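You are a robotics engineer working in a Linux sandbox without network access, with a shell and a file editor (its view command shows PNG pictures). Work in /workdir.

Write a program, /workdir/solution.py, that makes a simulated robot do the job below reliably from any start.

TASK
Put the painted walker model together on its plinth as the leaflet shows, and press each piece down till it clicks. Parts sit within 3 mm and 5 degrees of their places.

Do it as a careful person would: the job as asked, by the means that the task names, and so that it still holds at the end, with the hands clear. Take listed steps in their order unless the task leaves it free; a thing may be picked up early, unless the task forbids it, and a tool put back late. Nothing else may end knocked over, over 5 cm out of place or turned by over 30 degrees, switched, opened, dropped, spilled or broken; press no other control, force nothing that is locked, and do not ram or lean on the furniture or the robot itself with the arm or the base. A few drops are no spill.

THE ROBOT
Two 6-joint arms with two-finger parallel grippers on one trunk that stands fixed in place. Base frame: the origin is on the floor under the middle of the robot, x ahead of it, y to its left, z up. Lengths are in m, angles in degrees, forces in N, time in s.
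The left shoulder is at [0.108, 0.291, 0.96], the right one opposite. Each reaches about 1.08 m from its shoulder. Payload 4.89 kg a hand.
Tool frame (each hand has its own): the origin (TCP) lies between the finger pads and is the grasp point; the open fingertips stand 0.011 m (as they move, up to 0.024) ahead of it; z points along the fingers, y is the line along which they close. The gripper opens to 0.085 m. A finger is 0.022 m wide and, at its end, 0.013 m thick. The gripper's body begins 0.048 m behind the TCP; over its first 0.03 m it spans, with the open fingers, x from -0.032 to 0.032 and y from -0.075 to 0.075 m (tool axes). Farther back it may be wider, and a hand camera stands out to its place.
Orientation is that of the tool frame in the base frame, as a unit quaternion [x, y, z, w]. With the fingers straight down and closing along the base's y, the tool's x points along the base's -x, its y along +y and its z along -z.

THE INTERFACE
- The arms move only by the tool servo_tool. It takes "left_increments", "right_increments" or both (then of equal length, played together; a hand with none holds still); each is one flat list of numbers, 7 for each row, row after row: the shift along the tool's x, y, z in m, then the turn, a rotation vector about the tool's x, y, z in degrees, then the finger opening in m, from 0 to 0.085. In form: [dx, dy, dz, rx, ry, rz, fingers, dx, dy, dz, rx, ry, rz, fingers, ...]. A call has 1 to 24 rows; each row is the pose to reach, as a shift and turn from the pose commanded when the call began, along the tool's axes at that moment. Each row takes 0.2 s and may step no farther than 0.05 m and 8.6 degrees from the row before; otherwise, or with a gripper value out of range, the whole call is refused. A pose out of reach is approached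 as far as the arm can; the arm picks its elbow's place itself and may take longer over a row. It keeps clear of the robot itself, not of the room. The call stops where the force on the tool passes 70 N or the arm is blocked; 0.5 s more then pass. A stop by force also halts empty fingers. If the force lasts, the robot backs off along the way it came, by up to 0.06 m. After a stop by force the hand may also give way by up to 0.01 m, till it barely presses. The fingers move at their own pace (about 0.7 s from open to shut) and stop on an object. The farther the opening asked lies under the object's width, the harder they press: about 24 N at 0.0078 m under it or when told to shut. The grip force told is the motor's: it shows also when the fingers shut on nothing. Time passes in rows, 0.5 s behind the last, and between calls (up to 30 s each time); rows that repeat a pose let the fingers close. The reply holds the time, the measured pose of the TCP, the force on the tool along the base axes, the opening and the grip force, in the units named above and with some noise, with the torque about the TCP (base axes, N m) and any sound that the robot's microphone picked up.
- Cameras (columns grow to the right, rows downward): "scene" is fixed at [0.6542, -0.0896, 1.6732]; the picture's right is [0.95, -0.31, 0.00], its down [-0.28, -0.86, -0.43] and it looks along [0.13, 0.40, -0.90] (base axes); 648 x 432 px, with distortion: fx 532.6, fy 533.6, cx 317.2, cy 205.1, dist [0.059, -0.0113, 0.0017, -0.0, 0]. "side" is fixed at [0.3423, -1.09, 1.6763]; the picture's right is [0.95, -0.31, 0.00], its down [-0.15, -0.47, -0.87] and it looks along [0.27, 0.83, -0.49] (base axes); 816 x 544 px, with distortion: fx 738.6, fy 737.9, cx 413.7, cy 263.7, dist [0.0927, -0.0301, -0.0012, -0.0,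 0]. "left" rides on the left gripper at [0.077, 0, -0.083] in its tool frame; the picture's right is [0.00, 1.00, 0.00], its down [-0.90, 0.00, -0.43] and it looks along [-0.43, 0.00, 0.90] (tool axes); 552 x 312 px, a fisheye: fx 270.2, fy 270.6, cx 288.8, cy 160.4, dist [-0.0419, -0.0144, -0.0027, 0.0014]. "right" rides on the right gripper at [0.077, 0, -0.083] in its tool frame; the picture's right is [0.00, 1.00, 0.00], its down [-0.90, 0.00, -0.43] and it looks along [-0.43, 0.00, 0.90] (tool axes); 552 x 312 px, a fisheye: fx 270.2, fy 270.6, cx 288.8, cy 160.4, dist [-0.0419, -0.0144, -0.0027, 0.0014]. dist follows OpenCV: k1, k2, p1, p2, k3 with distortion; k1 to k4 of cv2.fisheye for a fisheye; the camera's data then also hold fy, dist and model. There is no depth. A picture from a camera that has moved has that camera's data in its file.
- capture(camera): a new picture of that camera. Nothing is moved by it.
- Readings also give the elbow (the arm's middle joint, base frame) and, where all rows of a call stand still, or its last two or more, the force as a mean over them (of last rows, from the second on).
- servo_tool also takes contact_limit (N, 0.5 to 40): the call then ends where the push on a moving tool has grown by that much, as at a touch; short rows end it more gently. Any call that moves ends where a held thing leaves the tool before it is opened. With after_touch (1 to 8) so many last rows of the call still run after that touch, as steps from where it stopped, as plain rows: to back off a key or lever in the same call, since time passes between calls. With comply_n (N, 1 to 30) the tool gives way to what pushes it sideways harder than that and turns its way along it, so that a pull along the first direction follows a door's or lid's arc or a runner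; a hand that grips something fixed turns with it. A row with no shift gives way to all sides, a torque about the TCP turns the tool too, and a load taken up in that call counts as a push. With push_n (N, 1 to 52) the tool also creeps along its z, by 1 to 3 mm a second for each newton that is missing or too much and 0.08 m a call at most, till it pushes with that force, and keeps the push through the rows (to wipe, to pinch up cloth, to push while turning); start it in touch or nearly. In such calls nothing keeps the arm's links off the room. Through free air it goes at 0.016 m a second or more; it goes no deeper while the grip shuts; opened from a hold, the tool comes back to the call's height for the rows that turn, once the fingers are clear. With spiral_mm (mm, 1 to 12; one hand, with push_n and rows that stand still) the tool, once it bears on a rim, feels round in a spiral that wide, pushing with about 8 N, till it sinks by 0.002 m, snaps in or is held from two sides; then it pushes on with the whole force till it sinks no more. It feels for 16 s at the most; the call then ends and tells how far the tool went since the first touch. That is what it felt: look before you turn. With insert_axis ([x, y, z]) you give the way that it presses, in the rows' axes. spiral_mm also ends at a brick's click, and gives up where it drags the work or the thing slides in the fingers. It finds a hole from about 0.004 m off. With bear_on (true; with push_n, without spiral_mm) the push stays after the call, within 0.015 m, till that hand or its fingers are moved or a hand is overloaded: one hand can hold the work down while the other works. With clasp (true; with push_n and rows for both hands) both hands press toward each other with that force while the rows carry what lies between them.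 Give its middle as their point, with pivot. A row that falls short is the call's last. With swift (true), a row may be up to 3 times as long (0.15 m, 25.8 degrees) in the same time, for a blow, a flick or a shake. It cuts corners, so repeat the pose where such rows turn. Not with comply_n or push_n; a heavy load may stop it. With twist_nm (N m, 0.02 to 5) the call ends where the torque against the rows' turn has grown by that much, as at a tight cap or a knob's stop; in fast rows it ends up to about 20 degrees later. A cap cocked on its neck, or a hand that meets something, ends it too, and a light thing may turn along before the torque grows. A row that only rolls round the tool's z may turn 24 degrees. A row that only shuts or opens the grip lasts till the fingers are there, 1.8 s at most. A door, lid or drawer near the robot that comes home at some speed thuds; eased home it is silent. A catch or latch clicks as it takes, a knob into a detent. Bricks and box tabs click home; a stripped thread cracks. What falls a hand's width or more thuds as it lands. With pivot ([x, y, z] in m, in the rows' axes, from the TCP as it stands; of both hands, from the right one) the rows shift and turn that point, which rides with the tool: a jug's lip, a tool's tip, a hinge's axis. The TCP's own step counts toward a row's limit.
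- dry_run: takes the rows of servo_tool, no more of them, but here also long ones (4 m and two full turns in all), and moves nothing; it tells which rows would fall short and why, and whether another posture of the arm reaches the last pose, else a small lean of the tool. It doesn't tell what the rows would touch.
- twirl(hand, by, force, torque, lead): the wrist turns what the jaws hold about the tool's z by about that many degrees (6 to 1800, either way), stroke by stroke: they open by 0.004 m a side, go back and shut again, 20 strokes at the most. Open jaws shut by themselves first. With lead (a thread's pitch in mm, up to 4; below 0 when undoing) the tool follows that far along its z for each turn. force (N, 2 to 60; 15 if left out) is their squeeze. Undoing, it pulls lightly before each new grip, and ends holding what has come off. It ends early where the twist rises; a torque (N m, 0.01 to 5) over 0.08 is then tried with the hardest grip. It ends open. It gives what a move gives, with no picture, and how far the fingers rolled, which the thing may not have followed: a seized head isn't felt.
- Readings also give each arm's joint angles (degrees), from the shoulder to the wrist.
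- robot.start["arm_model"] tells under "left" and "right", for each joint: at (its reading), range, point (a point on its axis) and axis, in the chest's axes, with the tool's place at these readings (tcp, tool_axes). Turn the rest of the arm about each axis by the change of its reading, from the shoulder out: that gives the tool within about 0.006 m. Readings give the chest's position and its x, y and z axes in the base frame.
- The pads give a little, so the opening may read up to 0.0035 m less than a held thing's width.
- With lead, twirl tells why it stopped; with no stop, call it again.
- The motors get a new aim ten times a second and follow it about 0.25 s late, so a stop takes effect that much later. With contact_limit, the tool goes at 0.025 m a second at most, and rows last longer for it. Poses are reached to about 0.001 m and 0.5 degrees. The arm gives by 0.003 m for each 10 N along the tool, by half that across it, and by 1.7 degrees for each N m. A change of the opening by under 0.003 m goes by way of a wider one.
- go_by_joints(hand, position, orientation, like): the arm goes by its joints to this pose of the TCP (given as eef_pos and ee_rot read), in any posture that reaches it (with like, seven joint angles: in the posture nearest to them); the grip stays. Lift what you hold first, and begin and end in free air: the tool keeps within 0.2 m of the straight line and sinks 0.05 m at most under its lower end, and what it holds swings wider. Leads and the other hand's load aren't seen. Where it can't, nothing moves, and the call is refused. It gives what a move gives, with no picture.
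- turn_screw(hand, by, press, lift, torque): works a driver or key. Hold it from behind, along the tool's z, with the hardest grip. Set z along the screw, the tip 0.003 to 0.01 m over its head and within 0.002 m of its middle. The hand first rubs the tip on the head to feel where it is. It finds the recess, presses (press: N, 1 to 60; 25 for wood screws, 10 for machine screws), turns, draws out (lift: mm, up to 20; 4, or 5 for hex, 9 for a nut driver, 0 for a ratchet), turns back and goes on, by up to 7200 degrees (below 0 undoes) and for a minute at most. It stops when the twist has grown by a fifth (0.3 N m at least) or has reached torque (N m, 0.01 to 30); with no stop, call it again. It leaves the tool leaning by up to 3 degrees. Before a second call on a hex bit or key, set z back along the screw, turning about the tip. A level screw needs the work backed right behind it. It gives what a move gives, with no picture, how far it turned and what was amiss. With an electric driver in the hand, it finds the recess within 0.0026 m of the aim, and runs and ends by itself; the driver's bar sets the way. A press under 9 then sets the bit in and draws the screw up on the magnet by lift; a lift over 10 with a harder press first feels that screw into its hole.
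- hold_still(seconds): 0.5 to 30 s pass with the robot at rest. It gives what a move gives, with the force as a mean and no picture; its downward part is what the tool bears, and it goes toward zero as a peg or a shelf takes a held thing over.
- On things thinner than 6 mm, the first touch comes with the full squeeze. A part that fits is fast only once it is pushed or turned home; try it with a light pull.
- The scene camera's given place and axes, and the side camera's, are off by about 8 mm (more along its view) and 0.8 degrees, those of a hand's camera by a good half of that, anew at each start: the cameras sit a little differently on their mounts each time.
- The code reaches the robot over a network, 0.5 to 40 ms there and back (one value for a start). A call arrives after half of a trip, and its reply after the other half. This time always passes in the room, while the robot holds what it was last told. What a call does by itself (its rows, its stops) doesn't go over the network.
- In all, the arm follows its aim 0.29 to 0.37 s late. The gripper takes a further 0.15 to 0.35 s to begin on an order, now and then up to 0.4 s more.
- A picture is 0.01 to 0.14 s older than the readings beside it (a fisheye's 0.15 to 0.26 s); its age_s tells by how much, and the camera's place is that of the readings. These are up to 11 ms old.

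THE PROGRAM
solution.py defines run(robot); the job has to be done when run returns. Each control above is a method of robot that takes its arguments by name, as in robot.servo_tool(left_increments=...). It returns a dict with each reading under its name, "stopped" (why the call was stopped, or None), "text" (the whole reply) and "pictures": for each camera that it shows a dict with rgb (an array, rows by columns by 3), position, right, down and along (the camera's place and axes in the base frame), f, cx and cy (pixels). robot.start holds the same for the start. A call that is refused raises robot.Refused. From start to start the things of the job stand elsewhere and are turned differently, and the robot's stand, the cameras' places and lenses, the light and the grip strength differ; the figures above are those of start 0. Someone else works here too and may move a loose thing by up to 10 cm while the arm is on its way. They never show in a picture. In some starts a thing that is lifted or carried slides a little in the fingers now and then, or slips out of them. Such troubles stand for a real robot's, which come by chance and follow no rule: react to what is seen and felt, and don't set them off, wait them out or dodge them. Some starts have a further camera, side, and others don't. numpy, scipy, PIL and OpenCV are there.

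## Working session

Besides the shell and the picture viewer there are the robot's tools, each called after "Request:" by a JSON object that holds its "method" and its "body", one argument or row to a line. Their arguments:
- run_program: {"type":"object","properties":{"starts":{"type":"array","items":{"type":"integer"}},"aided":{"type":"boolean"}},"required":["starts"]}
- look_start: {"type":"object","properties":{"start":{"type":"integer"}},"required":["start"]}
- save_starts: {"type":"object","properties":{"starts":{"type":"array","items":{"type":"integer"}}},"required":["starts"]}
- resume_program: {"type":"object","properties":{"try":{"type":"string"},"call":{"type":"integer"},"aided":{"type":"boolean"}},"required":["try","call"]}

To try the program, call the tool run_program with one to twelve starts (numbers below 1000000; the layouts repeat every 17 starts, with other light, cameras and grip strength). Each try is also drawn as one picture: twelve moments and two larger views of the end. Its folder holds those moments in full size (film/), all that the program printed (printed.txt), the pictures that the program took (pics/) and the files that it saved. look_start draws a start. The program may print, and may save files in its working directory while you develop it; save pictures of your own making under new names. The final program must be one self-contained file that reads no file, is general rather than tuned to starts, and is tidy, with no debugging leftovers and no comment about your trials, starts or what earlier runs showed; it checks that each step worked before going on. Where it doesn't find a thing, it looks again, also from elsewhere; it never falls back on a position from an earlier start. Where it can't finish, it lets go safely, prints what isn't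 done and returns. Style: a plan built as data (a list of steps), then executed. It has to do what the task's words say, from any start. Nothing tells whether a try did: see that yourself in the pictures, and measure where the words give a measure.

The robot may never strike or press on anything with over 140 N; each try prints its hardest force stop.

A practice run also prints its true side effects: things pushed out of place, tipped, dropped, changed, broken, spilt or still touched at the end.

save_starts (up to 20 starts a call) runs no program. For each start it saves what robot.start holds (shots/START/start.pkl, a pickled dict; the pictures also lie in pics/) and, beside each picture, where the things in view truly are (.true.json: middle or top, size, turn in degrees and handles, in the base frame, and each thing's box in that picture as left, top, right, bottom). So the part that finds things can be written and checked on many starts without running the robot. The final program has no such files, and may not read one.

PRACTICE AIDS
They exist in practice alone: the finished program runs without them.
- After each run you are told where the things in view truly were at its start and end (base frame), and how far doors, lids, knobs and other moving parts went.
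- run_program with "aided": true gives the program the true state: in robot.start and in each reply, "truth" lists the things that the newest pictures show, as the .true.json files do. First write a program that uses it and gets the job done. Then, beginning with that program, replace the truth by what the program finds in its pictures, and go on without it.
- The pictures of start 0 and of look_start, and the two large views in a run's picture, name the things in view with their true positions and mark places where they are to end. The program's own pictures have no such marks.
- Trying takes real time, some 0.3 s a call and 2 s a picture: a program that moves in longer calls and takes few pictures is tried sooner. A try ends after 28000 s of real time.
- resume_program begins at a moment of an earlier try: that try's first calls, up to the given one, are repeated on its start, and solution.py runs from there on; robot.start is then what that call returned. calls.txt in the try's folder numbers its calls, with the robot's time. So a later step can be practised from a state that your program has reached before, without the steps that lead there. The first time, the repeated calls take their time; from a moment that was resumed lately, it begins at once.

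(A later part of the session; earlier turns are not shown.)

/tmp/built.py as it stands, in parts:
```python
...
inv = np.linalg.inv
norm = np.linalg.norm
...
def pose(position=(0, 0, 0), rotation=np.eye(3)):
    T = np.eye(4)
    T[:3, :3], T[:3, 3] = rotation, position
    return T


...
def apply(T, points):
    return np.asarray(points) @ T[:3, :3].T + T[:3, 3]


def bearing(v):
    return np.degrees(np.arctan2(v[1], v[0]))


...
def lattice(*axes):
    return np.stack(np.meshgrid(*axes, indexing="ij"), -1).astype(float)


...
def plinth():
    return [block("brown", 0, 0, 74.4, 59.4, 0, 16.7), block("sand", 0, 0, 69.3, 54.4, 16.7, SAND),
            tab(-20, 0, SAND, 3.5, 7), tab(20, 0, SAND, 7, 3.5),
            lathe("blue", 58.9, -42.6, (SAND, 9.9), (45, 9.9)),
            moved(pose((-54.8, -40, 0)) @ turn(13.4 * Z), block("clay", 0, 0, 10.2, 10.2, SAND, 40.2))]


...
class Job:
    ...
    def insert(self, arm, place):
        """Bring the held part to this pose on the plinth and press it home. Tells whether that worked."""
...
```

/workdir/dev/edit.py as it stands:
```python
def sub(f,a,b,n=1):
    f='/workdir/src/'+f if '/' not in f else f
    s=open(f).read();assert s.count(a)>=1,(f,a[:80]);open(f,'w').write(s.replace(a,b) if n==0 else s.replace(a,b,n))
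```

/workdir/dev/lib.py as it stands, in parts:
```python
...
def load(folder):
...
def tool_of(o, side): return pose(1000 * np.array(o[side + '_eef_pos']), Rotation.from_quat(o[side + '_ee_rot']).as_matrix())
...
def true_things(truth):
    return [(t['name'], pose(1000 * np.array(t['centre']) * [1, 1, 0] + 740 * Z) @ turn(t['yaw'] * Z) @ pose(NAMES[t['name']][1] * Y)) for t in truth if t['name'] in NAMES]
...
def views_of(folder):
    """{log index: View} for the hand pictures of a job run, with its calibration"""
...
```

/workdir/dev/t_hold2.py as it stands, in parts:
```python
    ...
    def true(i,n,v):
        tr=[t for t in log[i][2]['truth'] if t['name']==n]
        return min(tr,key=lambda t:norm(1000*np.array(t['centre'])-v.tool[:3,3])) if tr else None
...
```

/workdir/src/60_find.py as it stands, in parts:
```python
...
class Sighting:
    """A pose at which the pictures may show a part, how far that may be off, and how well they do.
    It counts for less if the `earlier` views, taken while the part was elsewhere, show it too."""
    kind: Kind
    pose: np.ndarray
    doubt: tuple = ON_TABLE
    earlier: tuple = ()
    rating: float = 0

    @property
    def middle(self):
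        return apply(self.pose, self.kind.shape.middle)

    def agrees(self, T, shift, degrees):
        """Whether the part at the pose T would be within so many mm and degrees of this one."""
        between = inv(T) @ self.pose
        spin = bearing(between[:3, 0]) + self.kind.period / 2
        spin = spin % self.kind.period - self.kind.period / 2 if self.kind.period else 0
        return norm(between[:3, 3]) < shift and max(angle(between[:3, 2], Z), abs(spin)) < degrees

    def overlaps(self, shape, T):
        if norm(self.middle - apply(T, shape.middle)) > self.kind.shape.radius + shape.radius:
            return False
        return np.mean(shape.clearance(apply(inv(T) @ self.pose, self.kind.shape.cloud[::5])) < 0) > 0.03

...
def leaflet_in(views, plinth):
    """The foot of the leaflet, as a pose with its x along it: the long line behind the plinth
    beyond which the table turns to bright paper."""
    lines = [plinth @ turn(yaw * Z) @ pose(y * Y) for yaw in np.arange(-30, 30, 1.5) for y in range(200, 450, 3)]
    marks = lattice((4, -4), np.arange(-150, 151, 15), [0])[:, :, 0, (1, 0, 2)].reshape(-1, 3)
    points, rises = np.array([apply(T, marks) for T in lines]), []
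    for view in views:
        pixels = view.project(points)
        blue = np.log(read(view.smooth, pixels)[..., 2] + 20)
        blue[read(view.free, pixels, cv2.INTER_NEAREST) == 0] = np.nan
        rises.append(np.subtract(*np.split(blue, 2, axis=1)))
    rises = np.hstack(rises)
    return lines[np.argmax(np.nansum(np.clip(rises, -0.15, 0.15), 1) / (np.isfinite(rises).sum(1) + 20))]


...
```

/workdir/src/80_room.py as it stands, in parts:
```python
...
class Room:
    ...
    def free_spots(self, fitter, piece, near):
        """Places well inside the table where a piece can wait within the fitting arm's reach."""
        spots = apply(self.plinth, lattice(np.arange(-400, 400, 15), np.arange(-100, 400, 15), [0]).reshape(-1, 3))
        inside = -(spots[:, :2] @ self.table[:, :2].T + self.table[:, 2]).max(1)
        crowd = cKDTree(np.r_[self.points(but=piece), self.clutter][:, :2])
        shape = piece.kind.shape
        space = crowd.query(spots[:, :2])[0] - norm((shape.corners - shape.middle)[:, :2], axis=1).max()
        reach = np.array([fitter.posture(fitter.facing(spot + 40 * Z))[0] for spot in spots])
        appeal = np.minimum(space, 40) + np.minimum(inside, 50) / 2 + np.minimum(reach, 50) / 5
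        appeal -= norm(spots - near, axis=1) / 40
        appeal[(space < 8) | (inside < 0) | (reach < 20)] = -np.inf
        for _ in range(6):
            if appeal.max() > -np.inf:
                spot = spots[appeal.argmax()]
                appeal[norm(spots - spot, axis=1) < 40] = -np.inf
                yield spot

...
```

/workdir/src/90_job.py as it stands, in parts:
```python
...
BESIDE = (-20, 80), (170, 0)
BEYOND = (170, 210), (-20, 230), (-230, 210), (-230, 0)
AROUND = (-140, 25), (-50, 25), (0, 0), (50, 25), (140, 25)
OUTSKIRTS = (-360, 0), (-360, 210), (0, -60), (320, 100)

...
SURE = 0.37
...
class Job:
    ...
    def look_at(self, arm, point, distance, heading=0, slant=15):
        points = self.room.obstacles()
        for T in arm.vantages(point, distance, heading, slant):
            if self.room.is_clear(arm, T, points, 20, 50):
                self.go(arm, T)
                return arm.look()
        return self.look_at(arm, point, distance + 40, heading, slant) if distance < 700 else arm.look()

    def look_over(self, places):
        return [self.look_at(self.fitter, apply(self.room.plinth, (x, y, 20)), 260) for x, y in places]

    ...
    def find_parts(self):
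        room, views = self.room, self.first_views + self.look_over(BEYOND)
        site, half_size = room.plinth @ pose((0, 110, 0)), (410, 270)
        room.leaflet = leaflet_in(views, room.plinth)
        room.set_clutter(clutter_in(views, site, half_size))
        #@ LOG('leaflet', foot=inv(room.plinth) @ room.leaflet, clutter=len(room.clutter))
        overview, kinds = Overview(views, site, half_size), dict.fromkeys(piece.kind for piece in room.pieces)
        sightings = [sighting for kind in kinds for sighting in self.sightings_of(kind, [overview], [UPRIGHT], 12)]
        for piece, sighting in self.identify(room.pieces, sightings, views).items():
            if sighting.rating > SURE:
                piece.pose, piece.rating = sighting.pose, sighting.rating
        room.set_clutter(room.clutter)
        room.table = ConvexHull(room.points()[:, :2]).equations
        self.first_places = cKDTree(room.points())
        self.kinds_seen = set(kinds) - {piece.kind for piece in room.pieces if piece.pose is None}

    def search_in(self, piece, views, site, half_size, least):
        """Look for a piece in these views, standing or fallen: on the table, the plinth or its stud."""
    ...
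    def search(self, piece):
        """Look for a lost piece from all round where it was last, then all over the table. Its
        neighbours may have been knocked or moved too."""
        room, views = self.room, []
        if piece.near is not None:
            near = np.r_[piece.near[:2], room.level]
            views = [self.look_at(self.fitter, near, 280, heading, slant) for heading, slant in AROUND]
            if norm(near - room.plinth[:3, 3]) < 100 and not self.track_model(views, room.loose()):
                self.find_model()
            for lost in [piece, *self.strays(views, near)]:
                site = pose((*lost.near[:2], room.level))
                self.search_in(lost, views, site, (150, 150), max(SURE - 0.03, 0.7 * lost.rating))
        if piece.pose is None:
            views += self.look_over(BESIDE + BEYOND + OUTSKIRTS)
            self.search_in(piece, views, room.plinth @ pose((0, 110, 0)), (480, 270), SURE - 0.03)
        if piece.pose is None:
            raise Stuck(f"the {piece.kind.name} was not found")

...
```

```bash
cd /workdir/dev; export OMP_NUM_THREADS=1 OPENBLAS_NUM_THREADS=1; cat > t_area.py <<'E'
from lib import *
import matplotlib; matplotlib.use('Agg'); import matplotlib.pyplot as plt
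E
python3 -c "import matplotlib" 2>&1 | tail -1
cat > t_area.py <<'E'
from lib import *
for st in range(17):
    th={}
    for cam in ('scene','side','left','right'):
        f=f'/workdir/shots/{st}/pics/000_{cam}.true.json'
        if os.path.exists(f):
            for t in json.load(open(f))['things']: th[t['name'],tuple(t['centre'])]=t
    T=true_things(th.values());P=[U for n,U in T if n=='walker plinth'][0]
    Q=np.array([U[:3,3] for n,U in T if n!='walker plinth']);L=apply(inv(P),Q)
    print(st,len(Q),'plinth',P[:2,3].round(),'yaw %.0f'%bearing(P[:3,0]),'rel x',L[:,0].min().round(),L[:,0].max().round(),'y',L[:,1].min().round(),L[:,1].max().round(),' base x',(Q-P[:3,3])[:,0].min().round(),(Q-P[:3,3])[:,0].max().round(),'y',(Q-P[:3,3])[:,1].min().round(),(Q-P[:3,3])[:,1].max().round(),'far',norm(L[:,:2],axis=1).max().round())
E
python3 t_area.py
python3 - <<'E'
import pickle,glob,sys
sys.path.insert(0,'/workdir/dev')
from lib import *
for f in sorted(glob.glob('/workdir/runs/0[12]*/events.pkl')):
    E=pickle.load(open(f,'rb'))
    P=[d['plinth'] for w,i,d in E if w=='calibrated'];L=[d['foot'] for w,i,d in E if w=='leaflet']
    if P and L: print(f[14:-11],int(f.split('start')[1].split('/')[0])%17,'plinth yaw %.0f'%bearing(P[0][:3,0]),'leaflet rel',L[0][:2,3].round(),'%.0f'%bearing(L[0][:3,0]),'tours',sum(w=='tour' for w,i,d in E))
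E
```

```text
ModuleNotFoundError: No module named 'matplotlib'
0 14 plinth [717. 225.] yaw -89 rel x -243.0 216.0 y -46.0 254.0  base x -48.0 251.0 y -215.0 245.0 far 307.0
1 14 plinth [754. 276.] yaw -91 rel x -306.0 199.0 y -69.0 242.0  base x -71.0 241.0 y -201.0 305.0 far 308.0
2 14 plinth [712. 275.] yaw -90 rel x -238.0 225.0 y -89.0 206.0  base x -89.0 206.0 y -225.0 238.0 far 306.0
3 14 plinth [711. 290.] yaw -105 rel x -251.0 154.0 y -52.0 306.0  base x -58.0 264.0 y -212.0 249.0 far 336.0
4 14 plinth [799. 179.] yaw -83 rel x -268.0 223.0 y -56.0 276.0  base x -57.0 273.0 y -206.0 264.0 far 298.0
5 14 plinth [762. 275.] yaw -90 rel x -283.0 219.0 y -80.0 262.0  base x -80.0 262.0 y -219.0 283.0 far 315.0
6 14 plinth [712. 272.] yaw -84 rel x -295.0 225.0 y -48.0 240.0  base x -36.0 236.0 y -212.0 305.0 far 316.0
7 14 plinth [812. 175.] yaw -90 rel x -256.0 230.0 y -68.0 244.0  base x -68.0 244.0 y -230.0 256.0 far 313.0
8 14 plinth [728. 176.] yaw -94 rel x -251.0 205.0 y -89.0 215.0  base x -78.0 210.0 y -200.0 242.0 far 281.0
9 14 plinth [746. 276.] yaw -93 rel x -229.0 201.0 y -56.0 285.0  base x -62.0 286.0 y -205.0 226.0 far 308.0
10 14 plinth [704. 214.] yaw -91 rel x -265.0 231.0 y -32.0 259.0  base x -34.0 259.0 y -233.0 263.0 far 308.0
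11 14 plinth [713. 200.] yaw -91 rel x -336.0 144.0 y -51.0 220.0  base x -47.0 218.0 y -144.0 335.0 far 336.0
12 14 plinth [794. 177.] yaw -88 rel x -302.0 205.0 y -58.0 243.0  base x -51.0 248.0 y -207.0 306.0 far 318.0
13 14 plinth [ 769. -309.] yaw -135 rel x -270.0 193.0 y -74.0 209.0  base x -150.0 308.0 y -244.0 187.0 far 312.0
14 14 plinth [712. 225.] yaw -90 rel x -311.0 192.0 y -84.0 217.0  base x -84.0 217.0 y -192.0 311.0 far 315.0
15 14 plinth [695. 226.] yaw -106 rel x -292.0 167.0 y -130.0 296.0  base x -52.0 269.0 y -200.0 317.0 far 320.0
16 14 plinth [694. 280.] yaw -86 rel x -232.0 226.0 y -35.0 252.0  base x -27.0 247.0 y -212.0 234.0 far 300.0
015_start27 10 plinth yaw -91 leaflet rel [  0. 305.] -0 tours 1
015_start37 3 plinth yaw -105 leaflet rel [-93. 315.] 17 tours 1
015_start40 6 plinth yaw -84 leaflet rel [ 16. 299.] -3 tours 1
015_start49 15 plinth yaw -106 leaflet rel [-100.  338.] 16 tours 2
015_start55 4 plinth yaw -83 leaflet rel [ 25. 319.] -4 tours 1
015_start58 7 plinth yaw -90 leaflet rel [  0. 290.] -0 tours 1
015_start60 9 plinth yaw -93 leaflet rel [ -0. 341.] -0 tours 1
015_start63 12 plinth yaw -87 leaflet rel [  0. 317.] -0 tours 1
016_start0 0 plinth yaw -89 leaflet rel [  0. 320.] -0 tours 1
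016_start1 1 plinth yaw -91 leaflet rel [-18. 350.] 3 tours 2
016_start11 11 plinth yaw -91 leaflet rel [-41. 308.] 7 tours 1
016_start13 13 plinth yaw -135 leaflet rel [ -8. 308.] 2 tours 1
016_start2 2 plinth yaw -90 leaflet rel [  0. 311.] 0 tours 1
016_start5 5 plinth yaw -90 leaflet rel [ -8. 311.] 2 tours 1
016_start58 7 plinth yaw -90 leaflet rel [ -0. 290.] -0 tours 1
016_start8 8 plinth yaw -94 leaflet rel [-24. 301.] 4 tours 1
017_start68 0 plinth yaw -89 leaflet rel [  8. 320.] -2 tours 1
017_start69 1 plinth yaw -91 leaflet rel [-17. 326.] 3 tours 1
017_start70 2 plinth yaw -90 leaflet rel [  0. 311.] -0 tours 1
017_start71 3 plinth yaw -105 leaflet rel [-93. 315.] 17 tours 1
017_start72 4 plinth yaw -83 leaflet rel [ 25. 319.] -5 tours 1
017_start73 5 plinth yaw -90 leaflet rel [ -8. 311.] 2 tours 1
017_start74 6 plinth yaw -84 leaflet rel [ 16. 299.] -3 tours 1
017_start75 7 plinth yaw -90 leaflet rel [  0. 290.] 0 tours 1
019_start0 0 plinth yaw -87 leaflet rel [  9. 341.] -2 tours 2
019_start4 4 plinth yaw -83 leaflet rel [ 25. 322.] -4 tours 1
020_start76 8 plinth yaw -94 leaflet rel [-24. 301.] 4 tours 1
020_start77 9 plinth yaw -93 leaflet rel [  0. 341.] -0 tours 1
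020_start78 10 plinth yaw -91 leaflet rel [  0. 305.] 0 tours 1
020_start79 11 plinth yaw -91 leaflet rel [-41. 311.] 7 tours 1
020_start80 12 plinth yaw -88 leaflet rel [  0. 317.] -0 tours 1
020_start81 13 plinth yaw -135 leaflet rel [ -8. 308.] 2 tours 1
020_start82 14 plinth yaw -90 leaflet rel [  0. 320.] 0 tours 1
020_start83 15 plinth yaw -106 leaflet rel [-105.  324.] 18 tours 1
020_start84 16 plinth yaw -86 leaflet rel [  8. 314.] -2 tours 1
```

```bash
cd /workdir/dev; cp -r ../src src_021; cat edit.py; python3 - <<'E'
from edit import sub
sub('80_room.py','''    @property
    def model(self):
        """The shape''','''    @property
    def site(self):
        """The place of the plinth, with axes square to the leaflet once that is known."""
        return pose(self.plinth[:3, 3], (self.plinth if self.leaflet is None else self.leaflet)[:3, :3])

    @property
    def model(self):
        """The shape''')
sub('80_room.py','spots = apply(self.plinth, lattice(np.arange(-400','spots = apply(self.site, lattice(np.arange(-400')
sub('90_job.py','''    def look_over(self, places):
        return [self.look_at(self.fitter, apply(self.room.plinth, (x, y, 20)), 260) for x, y in places]''','''    def look_over(self, places, heading=0):
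        return [self.look_at(self.fitter, apply(self.room.site, (x, y, 20)), 260, heading) for x, y in places]''')
sub('90_job.py','''        site, half_size = room.plinth @ pose((0, 110, 0)), (410, 270)
        room.leaflet = leaflet_in(views, room.plinth)
''','''        room.leaflet = leaflet_in(views, room.plinth)
        site, half_size = room.site @ pose(100 * Y), (430, 280)
''')
sub('90_job.py','''        if piece.pose is None:
            views += self.look_over(BESIDE + BEYOND + OUTSKIRTS)
            self.search_in(piece, views, room.plinth @ pose((0, 110, 0)), (480, 270), SURE - 0.03)
''','''        for heading in (0, 75):
            if piece.pose is None:
                views += self.look_over(BESIDE + BEYOND + OUTSKIRTS, heading)
                self.search_in(piece, views, room.site @ pose(90 * Y), (530, 320), SURE - 0.03)
''')
sub('90_job.py','OUTSKIRTS = (-360, 0), (-360, 210), (0, -60), (320, 100)','OUTSKIRTS = (-390, -20), (-390, 210), (0, -60), (320, 100)')
sub('60_find.py','for y in range(200, 450, 3)','for y in range(179, 450, 3)')
E
python3 build.py
```

```text
def sub(f,a,b,n=1):
    f='/workdir/src/'+f if '/' not in f else f
    s=open(f).read();assert s.count(a)>=1,(f,a[:80]);open(f,'w').write(s.replace(a,b) if n==0 else s.replace(a,b,n))
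1871 lines
```

Request:
{"method": "run_program", "body": {
  "starts": [1001,1011,1012,1013,1014,1015,1016,1017,1018]
}}

```text
start 1001: the program ran to its end; ended at 764 s after 337 calls; force stops 0; side effects: none; picture: runs/022_start1001/film.png
truly, at the start (base frame, m): walker plinth middle [0.695, 0.226, 0.763], turned -106.0 degrees; red leg middle [0.908, 0.199, 0.772], turned -97.0 degrees; yellow leg middle [0.82, 0.301, 0.772], turned -81.0 degrees; hip block middle [0.832, 0.38, 0.752], turned -171.0 degrees; green torso middle [0.964, 0.092, 0.762], turned -87.0 degrees; cream cockpit middle [0.651, 0.543, 0.756], turned -71.0 degrees; black engine middle [0.822, 0.026, 0.756], turned 14.0 degrees; copper exhaust pipe middle [0.867, 0.106, 0.759], turned 98.0 degrees; copper exhaust pipe middle [0.835, 0.238, 0.759], turned -42.0 degrees; drill arm middle [0.643, 0.39, 0.769], turned -128.0 degrees; red shoulder dome middle [0.643, 0.466, 0.748], turned 37.0 degrees; claw arm middle [0.923, 0.369, 0.769], turned 88.0 degrees; yellow shoulder dome middle [0.927, 0.284, 0.748], turned -61.0 degrees; white signal pod middle [0.664, 0.061, 0.751], turned -30.0 degrees; radar dish middle [0.72, 0.44, 0.75], turned 46.0 degrees; round battlement middle [0.678, -0.04, 0.749], turned -90.0 degrees
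truly, at the end (base frame, m): walker plinth middle [0.694, 0.225, 0.763], turned -106.0 degrees; red leg middle [0.697, 0.245, 0.795], turned -106.0 degrees; yellow leg middle [0.686, 0.207, 0.795], turned -106.0 degrees; hip block middle [0.695, 0.225, 0.833], turned -106.0 degrees; green torso middle [0.695, 0.225, 0.861], turned -106.0 degrees; cream cockpit middle [0.666, 0.233, 0.861], turned -106.0 degrees; black engine middle [0.723, 0.217, 0.861], turned 74.0 degrees; copper exhaust pipe middle [0.72, 0.205, 0.889], turned -175.0 degrees; copper exhaust pipe middle [0.726, 0.228, 0.889], turned -30.0 degrees; drill arm middle [0.685, 0.272, 0.85], turned -106.0 degrees; red shoulder dome middle [0.707, 0.267, 0.881], turned 33.0 degrees; claw arm middle [0.662, 0.188, 0.85], turned -105.0 degrees; yellow shoulder dome middle [0.683, 0.182, 0.881], turned 11.0 degrees; white signal pod middle [0.695, 0.225, 0.888], turned -106.0 degrees; radar dish middle [0.695, 0.225, 0.902], turned -3.0 degrees; cork holder middle [0.3, 0.725, 0.868], turned 0.0 degrees

start 1011: the program ran to its end; ended at 716 s after 329 calls; force stops 0; side effects: none; picture: runs/022_start1011/film.png
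truly, at the start (base frame, m): walker plinth middle [0.728, 0.176, 0.763], turned -94.0 degrees; red leg middle [0.726, 0.039, 0.772], turned 70.0 degrees; yellow leg middle [0.834, 0.202, 0.772], turned 43.0 degrees; hip block middle [0.926, 0.307, 0.752], turned 83.0 degrees; green torso middle [0.938, 0.11, 0.762], turned 7.0 degrees; cream cockpit middle [0.747, 0.407, 0.756], turned -68.0 degrees; black engine middle [0.851, 0.3, 0.756], turned -8.0 degrees; copper exhaust pipe middle [0.664, 0.067, 0.759], turned 78.0 degrees; copper exhaust pipe middle [0.841, 0.053, 0.759], turned -145.0 degrees; drill arm middle [0.88, 0.398, 0.769], turned 25.0 degrees; red shoulder dome middle [0.65, 0.341, 0.748], turned 173.0 degrees; claw arm middle [0.953, 0.004, 0.769], turned 93.0 degrees; yellow shoulder dome middle [0.653, -0.024, 0.748], turned -160.0 degrees; white signal pod middle [0.843, 0.101, 0.751], turned 149.0 degrees; radar dish middle [0.777, 0.343, 0.75], turned -78.0 degrees; round battlement middle [0.678, -0.09, 0.749], turned -90.0 degrees
truly, at the end (base frame, m): walker plinth middle [0.727, 0.176, 0.763], turned -94.0 degrees; red leg middle [0.726, 0.196, 0.795], turned -93.0 degrees; yellow leg middle [0.724, 0.156, 0.795], turned -94.0 degrees; hip block middle [0.729, 0.176, 0.833], turned -93.0 degrees; green torso middle [0.728, 0.176, 0.861], turned -94.0 degrees; cream cockpit middle [0.698, 0.177, 0.861], turned -94.0 degrees; black engine middle [0.757, 0.174, 0.861], turned -94.0 degrees; copper exhaust pipe middle [0.757, 0.162, 0.889], turned -35.0 degrees; copper exhaust pipe middle [0.758, 0.186, 0.889], turned -80.0 degrees; drill arm middle [0.709, 0.22, 0.85], turned -93.0 degrees; red shoulder dome middle [0.731, 0.219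, 0.881], turned 79.0 degrees; claw arm middle [0.704, 0.133, 0.85], turned -94.0 degrees; yellow shoulder dome middle [0.726, 0.132, 0.881], turned 133.0 degrees; white signal pod middle [0.729, 0.176, 0.888], turned 86.0 degrees; radar dish middle [0.729, 0.176, 0.902], turned -85.0 degrees; cork holder middle [0.3, 0.675, 0.868], turned 0.0 degrees

start 1012: the program ran to its end; ended at 867 s after 380 calls; force stops 0; side effects: none; picture: runs/022_start1012/film.png
truly, at the start (base frame, m): walker plinth middle [0.746, 0.276, 0.763], turned -93.0 degrees; red leg middle [0.727, 0.425, 0.772], turned -69.0 degrees; yellow leg middle [0.681, 0.158, 0.772], turned -59.0 degrees; hip block middle [0.846, 0.424, 0.752], turned -40.0 degrees; green torso middle [1.0, 0.17, 0.762], turned 161.0 degrees; cream cockpit middle [0.93, 0.281, 0.756], turned 46.0 degrees; black engine middle [0.874, 0.274, 0.756], turned -113.0 degrees; copper exhaust pipe middle [1.032, 0.294, 0.759], turned 51.0 degrees; copper exhaust pipe middle [0.69, 0.097, 0.759], turned -42.0 degrees; drill arm middle [0.814, 0.14, 0.769], turned -73.0 degrees; red shoulder dome middle [0.973, 0.484, 0.748], turned 61.0 degrees; claw arm middle [0.878, 0.34, 0.769], turned -91.0 degrees; yellow shoulder dome middle [0.81, 0.071, 0.748], turned 40.0 degrees; white signal pod middle [0.894, 0.103, 0.751], turned 31.0 degrees; radar dish middle [0.802, 0.502, 0.75], turned -158.0 degrees; round battlement middle [0.728, 0.01, 0.749], turned -90.0 degrees
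truly, at the end (base frame, m): walker plinth middle [0.743, 0.276, 0.763], turned -93.0 degrees; red leg middle [0.742, 0.296, 0.795], turned -93.0 degrees; yellow leg middle [0.74, 0.256, 0.795], turned -93.0 degrees; hip block middle [0.744, 0.276, 0.833], turned 87.0 degrees; green torso middle [0.744, 0.276, 0.861], turned -93.0 degrees; cream cockpit middle [0.714, 0.278, 0.861], turned -93.0 degrees; black engine middle [0.773, 0.274, 0.861], turned 87.0 degrees; copper exhaust pipe middle [0.774, 0.286, 0.889], turned 20.0 degrees; copper exhaust pipe middle [0.773, 0.262, 0.889], turned 63.0 degrees; drill arm middle [0.724, 0.32, 0.85], turned -93.0 degrees; red shoulder dome middle [0.747, 0.32, 0.881], turned 142.0 degrees; claw arm middle [0.72, 0.233, 0.85], turned -93.0 degrees; yellow shoulder dome middle [0.742, 0.232, 0.881], turned 9.0 degrees; white signal pod middle [0.744, 0.276, 0.888], turned 87.0 degrees; radar dish middle [0.744, 0.276, 0.902], turned 141.0 degrees; red thumb nut middle [0.422, 0.775, 0.824], turned 0.0 degrees

start 1013: the program ran to its end; ended at 739 s after 347 calls; force stops 0; side effects: none; picture: runs/022_start1013/film.png
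truly, at the start (base frame, m): walker plinth middle [0.704, 0.214, 0.763], turned -91.0 degrees; red leg middle [0.948, 0.341, 0.772], turned 75.0 degrees; yellow leg middle [0.672, 0.078, 0.772], turned 140.0 degrees; hip block middle [0.758, 0.389, 0.752], turned 172.0 degrees; green torso middle [0.84, 0.175, 0.762], turned -81.0 degrees; cream cockpit middle [0.836, 0.477, 0.756], turned 79.0 degrees; black engine middle [0.824, -0.019, 0.756], turned -166.0 degrees; copper exhaust pipe middle [0.959, 0.118, 0.759], turned -33.0 degrees; copper exhaust pipe middle [0.963, 0.186, 0.759], turned 48.0 degrees; drill arm middle [0.825, 0.319, 0.769], turned -92.0 degrees; red shoulder dome middle [0.916, 0.067, 0.748], turned -162.0 degrees; claw arm middle [0.93, -0.008, 0.769], turned -18.0 degrees; yellow shoulder dome middle [0.848, 0.053, 0.748], turned 48.0 degrees; white signal pod middle [0.723, 0.02, 0.751], turned 49.0 degrees; radar dish middle [0.751, 0.33, 0.75], turned 113.0 degrees; round battlement middle [0.678, -0.09, 0.749], turned -90.0 degrees
truly, at the end (base frame, m): walker plinth middle [0.7, 0.215, 0.763], turned -90.0 degrees; red leg middle [0.698, 0.235, 0.795], turned -90.0 degrees; yellow leg middle [0.697, 0.195, 0.795], turned -90.0 degrees; hip block middle [0.701, 0.215, 0.833], turned 90.0 degrees; green torso middle [0.701, 0.214, 0.861], turned -90.0 degrees; cream cockpit middle [0.671, 0.215, 0.861], turned -90.0 degrees; black engine middle [0.73, 0.214, 0.861], turned 90.0 degrees; copper exhaust pipe middle [0.73, 0.202, 0.889], turned 74.0 degrees; copper exhaust pipe middle [0.73, 0.226, 0.889], turned 49.0 degrees; drill arm middle [0.679, 0.258, 0.85], turned -90.0 degrees; red shoulder dome middle [0.702, 0.258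, 0.881], turned 123.0 degrees; claw arm middle [0.679, 0.17, 0.85], turned -90.0 degrees; yellow shoulder dome middle [0.701, 0.17, 0.881], turned -42.0 degrees; white signal pod middle [0.701, 0.214, 0.888], turned 90.0 degrees; radar dish middle [0.701, 0.214, 0.902], turned -174.0 degrees; red thumb nut middle [0.372, 0.675, 0.824], turned 0.0 degrees

start 1014: the program ran to its end; ended at 759 s after 361 calls; force stops 0; side effects: none; picture: runs/022_start1014/film.png
truly, at the start (base frame, m): walker plinth middle [0.713, 0.2, 0.763], turned -91.0 degrees; red leg middle [0.663, 0.426, 0.772], turned -119.0 degrees; yellow leg middle [0.74, 0.076, 0.772], turned -127.0 degrees; hip block middle [0.863, 0.309, 0.752], turned 70.0 degrees; green torso middle [0.861, 0.208, 0.762], turned -84.0 degrees; cream cockpit middle [0.808, 0.335, 0.756], turned 165.0 degrees; black engine middle [0.806, 0.409, 0.756], turned 156.0 degrees; copper exhaust pipe middle [0.866, 0.078, 0.759], turned -87.0 degrees; copper exhaust pipe middle [0.931, 0.09, 0.759], turned -162.0 degrees; drill arm middle [0.722, 0.557, 0.769], turned 179.0 degrees; red shoulder dome middle [0.917, 0.362, 0.748], turned 106.0 degrees; claw arm middle [0.816, 0.084, 0.769], turned -175.0 degrees; yellow shoulder dome middle [0.751, 0.345, 0.748], turned -53.0 degrees; white signal pod middle [0.685, 0.056, 0.751], turned 89.0 degrees; radar dish middle [0.698, 0.348, 0.75], turned -166.0 degrees; round battlement middle [0.678, -0.04, 0.749], turned -90.0 degrees
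truly, at the end (base frame, m): walker plinth middle [0.711, 0.201, 0.763], turned -91.0 degrees; red leg middle [0.708, 0.221, 0.795], turned -91.0 degrees; yellow leg middle [0.708, 0.181, 0.795], turned -91.0 degrees; hip block middle [0.712, 0.201, 0.833], turned -91.0 degrees; green torso middle [0.711, 0.201, 0.861], turned -91.0 degrees; cream cockpit middle [0.681, 0.201, 0.861], turned -91.0 degrees; black engine middle [0.741, 0.2, 0.861], turned 89.0 degrees; copper exhaust pipe middle [0.741, 0.212, 0.889], turned -105.0 degrees; copper exhaust pipe middle [0.74, 0.188, 0.889], turned -66.0 degrees; drill arm middle [0.69, 0.244, 0.85], turned -91.0 degrees; red shoulder dome middle [0.712, 0.245, 0.881], turned 11.0 degrees; claw arm middle [0.689, 0.157, 0.85], turned -92.0 degrees; yellow shoulder dome middle [0.711, 0.157, 0.881], turned -149.0 degrees; white signal pod middle [0.712, 0.201, 0.888], turned 89.0 degrees; radar dish middle [0.712, 0.201, 0.902], turned 156.0 degrees; extractor grille middle [0.3, 0.725, 0.827], turned 0.0 degrees

start 1015: the program ran to its end; ended at 785 s after 369 calls; force stops 0; side effects: none; picture: runs/022_start1015/film.png
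truly, at the start (base frame, m): walker plinth middle [0.794, 0.177, 0.763], turned -88.0 degrees; red leg middle [0.884, 0.483, 0.772], turned 99.0 degrees; yellow leg middle [1.044, 0.033, 0.772], turned 31.0 degrees; hip block middle [0.808, 0.367, 0.752], turned -179.0 degrees; green torso middle [0.933, 0.179, 0.762], turned -90.0 degrees; cream cockpit middle [0.903, 0.107, 0.756], turned 13.0 degrees; black engine middle [0.762, 0.058, 0.756], turned -15.0 degrees; copper exhaust pipe middle [0.956, 0.273, 0.759], turned 58.0 degrees; copper exhaust pipe middle [0.802, 0.01, 0.759], turned 16.0 degrees; drill arm middle [1.023, 0.19, 0.769], turned -178.0 degrees; red shoulder dome middle [0.763, 0.32, 0.748], turned -75.0 degrees; claw arm middle [0.881, 0.006, 0.769], turned 27.0 degrees; yellow shoulder dome middle [0.743, -0.03, 0.748], turned 55.0 degrees; white signal pod middle [0.984, -0.011, 0.751], turned -15.0 degrees; radar dish middle [0.913, 0.346, 0.75], turned -143.0 degrees; red thumb nut middle [0.472, 0.675, 0.824], turned 0.0 degrees
truly, at the end (base frame, m): walker plinth middle [0.793, 0.178, 0.763], turned -87.0 degrees; red leg middle [0.789, 0.198, 0.795], turned -87.0 degrees; yellow leg middle [0.791, 0.158, 0.795], turned -88.0 degrees; hip block middle [0.793, 0.178, 0.833], turned 92.0 degrees; green torso middle [0.793, 0.178, 0.861], turned -87.0 degrees; cream cockpit middle [0.763, 0.177, 0.861], turned -87.0 degrees; black engine middle [0.822, 0.18, 0.861], turned -88.0 degrees; copper exhaust pipe middle [0.822, 0.192, 0.889], turned 44.0 degrees; copper exhaust pipe middle [0.823, 0.168, 0.889], turned -75.0 degrees; drill arm middle [0.769, 0.22, 0.85], turned -87.0 degrees; red shoulder dome middle [0.791, 0.222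, 0.881], turned -136.0 degrees; claw arm middle [0.774, 0.133, 0.85], turned -87.0 degrees; yellow shoulder dome middle [0.796, 0.134, 0.881], turned -20.0 degrees; white signal pod middle [0.793, 0.178, 0.888], turned 92.0 degrees; radar dish middle [0.793, 0.178, 0.902], turned -144.0 degrees; cork holder middle [0.4, 0.675, 0.868], turned 0.0 degrees

start 1016: the program ran to its end; ended at 861 s after 402 calls; force stops 0; side effects: none; picture: runs/022_start1016/film.png
truly, at the start (base frame, m): walker plinth middle [0.769, -0.309, 0.763], turned -135.0 degrees; red leg middle [0.999, -0.157, 0.772], turned -131.0 degrees; yellow leg middle [0.783, -0.554, 0.772], turned 63.0 degrees; hip block middle [0.943, -0.122, 0.752], turned 62.0 degrees; green torso middle [0.904, -0.36, 0.762], turned 112.0 degrees; cream cockpit middle [1.077, -0.261, 0.756], turned 39.0 degrees; black engine middle [0.619, -0.354, 0.756], turned 37.0 degrees; copper exhaust pipe middle [0.796, -0.493, 0.759], turned -125.0 degrees; copper exhaust pipe middle [0.723, -0.536, 0.759], turned 154.0 degrees; drill arm middle [0.976, -0.273, 0.769], turned 76.0 degrees; red shoulder dome middle [0.866, -0.249, 0.748], turned 108.0 degrees; claw arm middle [0.889, -0.509, 0.769], turned 81.0 degrees; yellow shoulder dome middle [0.837, -0.428, 0.748], turned -47.0 degrees; white signal pod middle [0.669, -0.42, 0.751], turned 138.0 degrees; radar dish middle [0.848, -0.181, 0.75], turned 28.0 degrees; portcullis middle [0.545, -0.565, 0.767], turned -135.0 degrees
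truly, at the end (base frame, m): walker plinth middle [0.743, -0.33, 0.763], turned -141.0 degrees; red leg middle [0.757, -0.316, 0.795], turned -141.0 degrees; yellow leg middle [0.726, -0.341, 0.795], turned -141.0 degrees; hip block middle [0.744, -0.331, 0.833], turned 38.0 degrees; green torso middle [0.744, -0.331, 0.861], turned -141.0 degrees; cream cockpit middle [0.725, -0.307, 0.861], turned -141.0 degrees; black engine middle [0.762, -0.353, 0.861], turned 39.0 degrees; copper exhaust pipe middle [0.753, -0.361, 0.889], turned -88.0 degrees; copper exhaust pipe middle [0.771, -0.346, 0.889], turned -110.0 degrees; drill arm middle [0.764, -0.286, 0.85], turned -141.0 degrees; red shoulder dome middle [0.778, -0.303, 0.881], turned 146.0 degrees; claw arm middle [0.696, -0.342, 0.85], turned -141.0 degrees; yellow shoulder dome middle [0.71, -0.359, 0.881], turned -2.0 degrees; white signal pod middle [0.744, -0.331, 0.888], turned 39.0 degrees; radar dish middle [0.744, -0.331, 0.902], turned 4.0 degrees; portcullis middle [0.545, -0.565, 0.767], turned -135.0 degrees

start 1017: the program ran to its end; ended at 660 s after 303 calls; force stops 0; side effects: none; picture: runs/022_start1017/film.png
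truly, at the start (base frame, m): walker plinth middle [0.712, 0.225, 0.763], turned -90.0 degrees; red leg middle [0.762, 0.456, 0.772], turned -151.0 degrees; yellow leg middle [0.748, 0.102, 0.772], turned 54.0 degrees; hip block middle [0.902, 0.461, 0.752], turned 67.0 degrees; green torso middle [0.929, 0.219, 0.762], turned -58.0 degrees; cream cockpit middle [0.763, 0.337, 0.756], turned 1.0 degrees; black engine middle [0.845, 0.104, 0.756], turned 39.0 degrees; copper exhaust pipe middle [0.672, 0.051, 0.759], turned -96.0 degrees; copper exhaust pipe middle [0.848, 0.354, 0.759], turned -159.0 degrees; drill arm middle [0.817, 0.464, 0.769], turned 178.0 degrees; red shoulder dome middle [0.665, 0.536, 0.748], turned -8.0 degrees; claw arm middle [0.617, 0.094, 0.769], turned -30.0 degrees; yellow shoulder dome middle [0.924, 0.033, 0.748], turned -58.0 degrees; white signal pod middle [0.686, 0.1, 0.751], turned -147.0 degrees; radar dish middle [0.805, 0.158, 0.75], turned 12.0 degrees; round battlement middle [0.678, -0.04, 0.749], turned -90.0 degrees
truly, at the end (base frame, m): walker plinth middle [0.71, 0.224, 0.763], turned -90.0 degrees; red leg middle [0.708, 0.244, 0.795], turned -90.0 degrees; yellow leg middle [0.707, 0.204, 0.795], turned -91.0 degrees; hip block middle [0.711, 0.224, 0.833], turned -91.0 degrees; green torso middle [0.711, 0.224, 0.861], turned -90.0 degrees; cream cockpit middle [0.681, 0.224, 0.861], turned -91.0 degrees; black engine middle [0.74, 0.224, 0.861], turned 91.0 degrees; copper exhaust pipe middle [0.74, 0.236, 0.889], turned -65.0 degrees; copper exhaust pipe middle [0.74, 0.212, 0.889], turned 112.0 degrees; drill arm middle [0.689, 0.268, 0.85], turned -90.0 degrees; red shoulder dome middle [0.711, 0.268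, 0.881], turned -70.0 degrees; claw arm middle [0.69, 0.18, 0.85], turned -90.0 degrees; yellow shoulder dome middle [0.711, 0.18, 0.881], turned 47.0 degrees; white signal pod middle [0.711, 0.224, 0.888], turned -90.0 degrees; radar dish middle [0.711, 0.224, 0.902], turned -2.0 degrees; red thumb nut middle [0.372, 0.725, 0.824], turned 0.0 degrees

start 1018: the program ran to its end; ended at 655 s after 301 calls; force stops 0; side effects: none; picture: runs/022_start1018/film.png
truly, at the start (base frame, m): walker plinth middle [0.695, 0.226, 0.763], turned -106.0 degrees; red leg middle [0.908, 0.199, 0.772], turned -97.0 degrees; yellow leg middle [0.82, 0.301, 0.772], turned -81.0 degrees; hip block middle [0.832, 0.38, 0.752], turned -171.0 degrees; green torso middle [0.964, 0.092, 0.762], turned -87.0 degrees; cream cockpit middle [0.651, 0.543, 0.756], turned -71.0 degrees; black engine middle [0.822, 0.026, 0.756], turned 14.0 degrees; copper exhaust pipe middle [0.867, 0.106, 0.759], turned 98.0 degrees; copper exhaust pipe middle [0.835, 0.238, 0.759], turned -42.0 degrees; drill arm middle [0.643, 0.39, 0.769], turned -128.0 degrees; red shoulder dome middle [0.643, 0.466, 0.748], turned 37.0 degrees; claw arm middle [0.923, 0.369, 0.769], turned 88.0 degrees; yellow shoulder dome middle [0.927, 0.284, 0.748], turned -61.0 degrees; white signal pod middle [0.664, 0.061, 0.751], turned -30.0 degrees; radar dish middle [0.72, 0.44, 0.75], turned 46.0 degrees; round battlement middle [0.678, -0.04, 0.749], turned -90.0 degrees
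truly, at the end (base frame, m): walker plinth middle [0.692, 0.225, 0.763], turned -105.0 degrees; red leg middle [0.695, 0.245, 0.795], turned -106.0 degrees; yellow leg middle [0.684, 0.206, 0.795], turned -105.0 degrees; hip block middle [0.693, 0.225, 0.833], turned -105.0 degrees; green torso middle [0.692, 0.225, 0.861], turned -105.0 degrees; cream cockpit middle [0.663, 0.233, 0.861], turned -105.0 degrees; black engine middle [0.721, 0.217, 0.861], turned 75.0 degrees; copper exhaust pipe middle [0.718, 0.206, 0.889], turned -173.0 degrees; copper exhaust pipe middle [0.724, 0.229, 0.889], turned -15.0 degrees; drill arm middle [0.682, 0.272, 0.85], turned -105.0 degrees; red shoulder dome middle [0.704, 0.267, 0.881], turned 32.0 degrees; claw arm middle [0.661, 0.188, 0.85], turned -105.0 degrees; yellow shoulder dome middle [0.682, 0.182, 0.881], turned 13.0 degrees; white signal pod middle [0.693, 0.225, 0.888], turned -105.0 degrees; radar dish middle [0.693, 0.225, 0.902], turned -32.0 degrees; red thumb nut middle [0.372, 0.725, 0.824], turned 0.0 degrees
```

```bash
cd /workdir/dev; export OMP_NUM_THREADS=1 OPENBLAS_NUM_THREADS=1; python3 odd.py 022; cat ../runs/021_start1001/pics/037_left.json; grep -n capture ../runs/021_start1001/calls.txt | head -30 | tr '\n' ';'
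```

```text
== 022_start1001 layout 15 fitted 14 calls 336 min model r 0.51 min seat r 0.41 
   107 closed torso w 0.0/45.0 [0.7 -0.1 -0.0 |0.4 -0.0 0.1] F(-0.5 -0.8 0.2)
   108 missed torso tool=(960.2 92.1 794.0) take=(960.9 92.2 794.1) force=(-0.6 0.1 -0.4)
   122 found  torso 0.67 at (1008.7 59.9 740.6) tilt 0 ['0.53@0', '0.53@6', '0.52@7']
   149 touch torso (-0.3 0.1 -0.3) F(-0.1 0.6 3.0) w33.8 
   150 press torso (-0.0 0.1 -0.7) F(0.5 -2.6 19.1) w33.8 heard: snap
== 022_start1011 layout 8 fitted 14 calls 328 min model r 0.54 min seat r 0.38 
== 022_start1012 layout 9 fitted 14 calls 379 min model r 0.55 min seat r 0.41 
   75 hover yellow leg hold d(0.0 -0.4 2.6) turn(0.5 0.1 -0.4) r 0.31 w 19.7
   95 hover hip block hold d(-0.2 -0.1 5.4) turn(-0.2 0.5 0.1) r 0.42 w 22.0
   132 slipped engine tool=(889.2 427.4 797.1) sounds=
   152 found  engine 0.76 at (902.5 429.9 740.7) tilt 0 ['0.77@24', '0.77@24', '0.77@24']
   160 slipped engine tool=(898.0 428.9 915.9) sounds=
   180 found  engine 0.77 at (898.2 422.5 740.7) tilt 0 ['0.78@25', '0.78@25', '0.78@25']
== 022_start1013 layout 10 fitted 14 calls 346 min model r 0.54 min seat r 0.43 
   86 touch hip block (0.8 0.2 4.6) F(-0.4 0.3 -0.7) w22.0 
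   90 touch hip block (-0.0 -0.1 4.5) F(0.9 0.1 0.2) w22.0 
   95 touch hip block (0.0 -0.3 5.8) F(0.9 -0.4 0.6) w22.0 
   198 touch exhaust pipe (-0.2 0.2 6.4) F(0.4 0.2 -0.1) w13.5 
== 022_start1014 layout 11 fitted 14 calls 360 min model r 0.53 min seat r 0.41 
   58 hover red leg hold d(-0.6 0.3 4.0) turn(-0.6 -0.9 -0.0) r 0.48 w 17.9
   62 touch red leg (-0.8 -1.3 6.6) F(0.2 -0.4 -0.2) w17.9 
   102 hover hip block hold d(0.1 0.0 1.8) turn(-0.1 0.5 -0.4) r 0.30 w 21.9
   129 touch torso (0.5 0.2 -0.1) F(-1.3 -0.7 3.6) w33.9 
   130 press torso (0.5 0.5 -1.3) F(-1.1 -3.2 17.8) w33.9 heard: snap
   141 closed engine w 0.0/42.0 [0.5 0.2 0.6 |-0.1 0.4 0.1] F(-1.0 -1.1 0.1)
   142 missed engine tool=(806.7 411.7 767.5) take=(807.0 412.0 768.1) force=(0.4 0.4 0.2)
   162 found  engine 0.66 at (834.4 463.2 741.0) tilt 0 ['0.66@0', '0.66@0', '0.66@0']
== 022_start1015 layout 12 fitted 14 calls 368 min model r 0.53 min seat r 0.38 
   47 calibrated yellow leg right [ 1.55  1.39  6.26 -0.39 -0.05  0.06] [793.79 177.34 740.55] [0.75 0.77 0.81]
== 022_start1016 layout 13 fitted 14 calls 401 min model r 0.19 min seat r 0.42 
   108 hover hip block hold d(2.0 0.1 8.4) turn(-0.1 0.4 -0.1) r 0.35 w 21.7
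   266 hover claw arm hold d(0.0 -1.0 6.7) turn(0.9 0.3 0.8) r 0.32 w 19.8
   268 hover claw arm hold d(2.2 1.2 -2.7) turn(-1.2 1.6 -0.4) r 0.30 w 19.8
   269 blocked claw arm tool=(735.6 -338.5 899.4) leave=(736.4 -338.0 885.3)
   272 hover claw arm hold d(-5.9 -0.7 8.5) turn(0.9 -5.8 -0.5) r 0.49 w 19.8
   287 model claw arm [-4.3 1.2 0.0 |0.0 0.0 -1.6] r 0.19
   291 refound claw arm [33.8 -0.3 0.0 |-0.0 -0.0 -5.7] r 0.39
   324 pregrasp  yellow dome [0.2 0.2 -0.0 |0.0 0.0 -0.7] r 0.45/0.79 cost 1.5 open 46 lean 0 right
   343 found  yellow dome 0.60 at (836.8 -428.3 740.6) tilt 0 ['0.60@1', '0.60@1', '0.60@1']
== 022_start1017 layout 14 fitted 14 calls 302 min model r 0.53 min seat r 0.38 
== 022_start1018 layout 15 fitted 14 calls 300 min model r 0.52 min seat r 0.42 
{"position": [0.7047, 0.1712, 0.9961], "right": [0.3628, 0.9319, -0.0004], "down": [0.9285, -0.3614, 0.0856], "along": [0.0796, -0.0314, -0.9963], "f": 270.2, "cx": 288.8, "cy": 160.4, "fy": 270.6, "dist": [-0.0419, -0.0144, -0.0027, 0.0014], "model": "fisheye", "age_s": 0.157}3:3 10.6 s capture;5:5 16.6 s capture;7:7 20.8 s capture;9:9 24.5 s capture;11:11 28.2 s capture;14:14 36.5 s capture;16:16 40.2 s capture;18:18 44.1 s capture;21:21 51.1 s capture;23:23 54.4 s capture;25:25 76.1 s capture;26:26 76.1 s capture;28:28 83.9 s capture;30:30 89.2 s capture;32:32 93.3 s capture;34:34 97.1 s capture;36:36 100.8 s capture;39:39 109.1 s capture;41:41 112.9 s capture;43:43 116.8 s capture;46:46 123.9 s capture;48:48 127.2 s capture;50:50 147.2 s capture;52:52 150.6 s capture;54:54 153.9 s capture;56:56 157.2 s capture;58:58 190.5 s capture;60:60 195.9 s capture;62:62 199.4 s capture;64:64 203.8 s capture;
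```

```bash
cd /workdir/dev; export OMP_NUM_THREADS=1 OPENBLAS_NUM_THREADS=1; python3 ev.py 022_start1016 "" 255 300 | cut -c1-220; python3 - <<'E'
from lib import *
log,E,get=views_of('/workdir/runs/022_start1016')
for i in range(258,292):
    n,kw,o=log[i]
    if n=='servo_tool':
        T=tool_of(o,'right');print(i,n,len(kw['right_increments'])//7 if 'right_increments' in kw else 'L',{k:v for k,v in kw.items() if 'incr' not in k},T[:3,3].round(1),np.round(o['right_contact_force'],1),round(1000*o['right_grip_width'],1),o['stopped'],[l for l in o['text'].splitlines() if l.startswith('heard')],o['time_s'])
    else: print(i,n)
E
```

```text
256 model [-0.3 -0.1 0.0 |-0.0 -0.0 0.0] r 0.67
256 fitted drill arm [0.0 0.4 0.0 |0.1 0.0 -0.0] r 0.68
256 plan name=claw arm fitting=True tilt=0.0 left=0.1 at=(867.1 -506.1 740.6) to=(736.9 -337.6 821.1) cost=5.3
259 pregrasp claw arm [0.1 -0.0 0.0 |-0.0 0.0 0.0] r 0.66/0.59 cost 5.3 open 38 lean 0 right
262 closed w 19.8/19.8 [0.1 0.1 -0.2 |0.2 0.1 0.2] F(0.0 -0.4 0.8)
263 inhand [0.6 -0.2 -0.1 |0.2 -0.0 0.1]
266 hover hold d(0.0 -1.0 6.7) turn(0.9 0.3 0.8) r 0.32 w 19.8
266 model [-0.3 0.2 0.0 |-0.0 0.0 -0.1] r 0.70
268 hover hold d(2.2 1.2 -2.7) turn(-1.2 1.6 -0.4) r 0.30 w 19.8
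268 model [0.5 -0.3 -0.0 |-0.0 0.0 -0.2] r 0.70
269 blocked tool=(735.6 -338.5 899.4) leave=(736.4 -338.0 885.3)
272 hover hold d(-5.9 -0.7 8.5) turn(0.9 -5.8 -0.5) r 0.49 w 19.8
274 setdown tool=(867.1 -507.1 814.9) leave=(866.6 -506.7 813.3) force=(-0.3 0.4 1.1)
276 released tool=(867.1 -507.1 815.0) force=(-0.2 -0.1 0.6)
278 plan name=claw arm fitting=True tilt=0.0 left=0.1 at=(867.1 -506.1 740.6) to=(736.6 -337.5 821.1) cost=10.3
280 pregrasp claw arm [-0.3 -0.3 0.0 |0.0 0.0 -0.6] r 0.68/0.59 cost 10.3 open 38 lean 0 right
283 closed w 20.0/19.8 [0.5 0.0 -0.1 |-0.1 0.1 0.1] F(0.1 0.2 0.4)
284 inhand [0.9 -0.2 -0.1 |0.1 0.3 0.6]
287 hover hold d(-0.1 0.1 -0.1) turn(-0.1 -0.2 0.2) r 0.51 w 20.0
287 model [-4.3 1.2 0.0 |0.0 0.0 -1.6] r 0.19
291 refound [33.8 -0.3 0.0 |-0.0 -0.0 -5.7] r 0.39
294 hover hold d(-0.0 0.0 -0.0) turn(-0.0 -0.1 0.3) r 0.51 w 20.0
294 model [-0.8 0.1 0.0 |-0.0 0.0 -0.0] r 0.80
296 above (0.2 0.4 8.7) nudge (0, 0)
297 touch (0.4 0.1 0.1) F(-0.1 -0.9 -0.2) w20.0 heard: snap
299 released tool=(710.0 -358.0 880.9) force=(0.3 0.0 0.2)
258 servo_tool 9 {} [ 867.2 -505.   864.9] [ 0.  -0.1 -0.1] 38.5 None [] 544.3
259 capture
260 servo_tool 14 {'contact_limit': 8} [ 867.8 -507.3  801.6] [0.7 0.  0.5] 38.5 None [] 548.0
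261 servo_tool 2 {} [ 867.3 -505.8  800.8] [-0.9  0.1  0.3] 38.5 None [] 549.1
262 servo_tool 5 {} [ 867.3 -505.8  800.8] [ 0.  -0.4  0.8] 19.8 None [] 551.1
263 capture
264 servo_tool 22 {} [ 772.4 -388.3  980.3] [-0.1 -0.2  0.6] 19.8 None [] 556.9
265 servo_tool 10 {} [ 733.6 -340.9  981.1] [-0.3 -0.3 -1. ] 19.8 None [] 559.6
266 capture
267 servo_tool 18 {'contact_limit': 6} [ 734.1 -342.3  933.7] [ 0.3  0.5 -1.4] 19.8 stopped in row 12 (right hand): the force on the tool changed by as much as was asked; the commanded pose now lies on the row's line, as far along as the tool got [] 563.6
268 capture
269 servo_tool 11 {'contact_limit': 6} [ 735.6 -338.5  899.4] [-0.7 -2.   1.6] 19.8 stopped in row 11 (right hand): the force on the tool changed by as much as was asked; the commanded pose now lies on the row's line, as far along as the tool got [] 567.1
270 servo_tool 22 {} [ 842.8 -474.1  998.5] [ 0.8  0.  -0.9] 19.8 None [] 572.4
271 servo_tool 14 {} [ 866.9 -505.3  833. ] [0.  0.1 0.5] 19.8 None [] 575.8
272 capture
273 servo_tool 3 {'contact_limit': 3} [ 867.  -507.   819.2] [-0.1  0.2 -0.8] 19.8 None [] 577.3
274 servo_tool 9 {'contact_limit': 3} [ 867.1 -507.1  814.9] [-0.3  0.4  1.1] 19.8 stopped in row 7 (right hand): the force on the tool changed by as much as was asked; the commanded pose now lies on the row's line, as far along as the tool got [] 579.2
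275 servo_tool 1 {} [ 867.1 -507.1  814.9] [ 0.3 -0.4  0.4] 19.8 None [] 580.1
276 servo_tool 5 {} [ 867.1 -507.1  815. ] [-0.2 -0.1  0.6] 38.0 None [] 582.1
277 servo_tool 3 {} [ 865.7 -508.3  844.9] [0.1 0.2 0.3] 38.0 None [] 583.4
278 servo_tool 3 {} [ 864.8 -511.8  880. ] [ 0.6  0.  -0.5] 38.0 None [] 584.6
279 servo_tool 7 {} [ 867.3 -504.1  865.1] [0.2 0.3 0.5] 38.0 None [] 587.0
280 capture
281 servo_tool 14 {'contact_limit': 8} [ 867.7 -507.9  801.2] [ 0.5 -0.3 -0.6] 38.0 None [] 590.6
282 servo_tool 2 {} [ 867.5 -506.   800.7] [0.7 0.4 0.6] 38.0 None [] 591.7
283 servo_tool 5 {} [ 867.5 -505.9  800.7] [0.1 0.2 0.4] 20.0 None [] 593.7
284 capture
285 servo_tool 22 {} [ 771.3 -389.   980.4] [-0.7  0.3 -1.3] 20.0 None [] 599.4
286 servo_tool 10 {} [ 731.9 -342.3  979.7] [0.3 0.7 0. ] 20.0 None [] 602.0
287 capture
288 servo_tool 20 {} [ 739.3 -281.6 1012.4] [0.6 0.3 0.3] 20.0 None [] 607.9
289 capture
290 servo_tool 21 {} [ 747.7 -339.4 1011.8] [-0.5  0.   0.1] 20.0 None [] 612.9
291 capture
```

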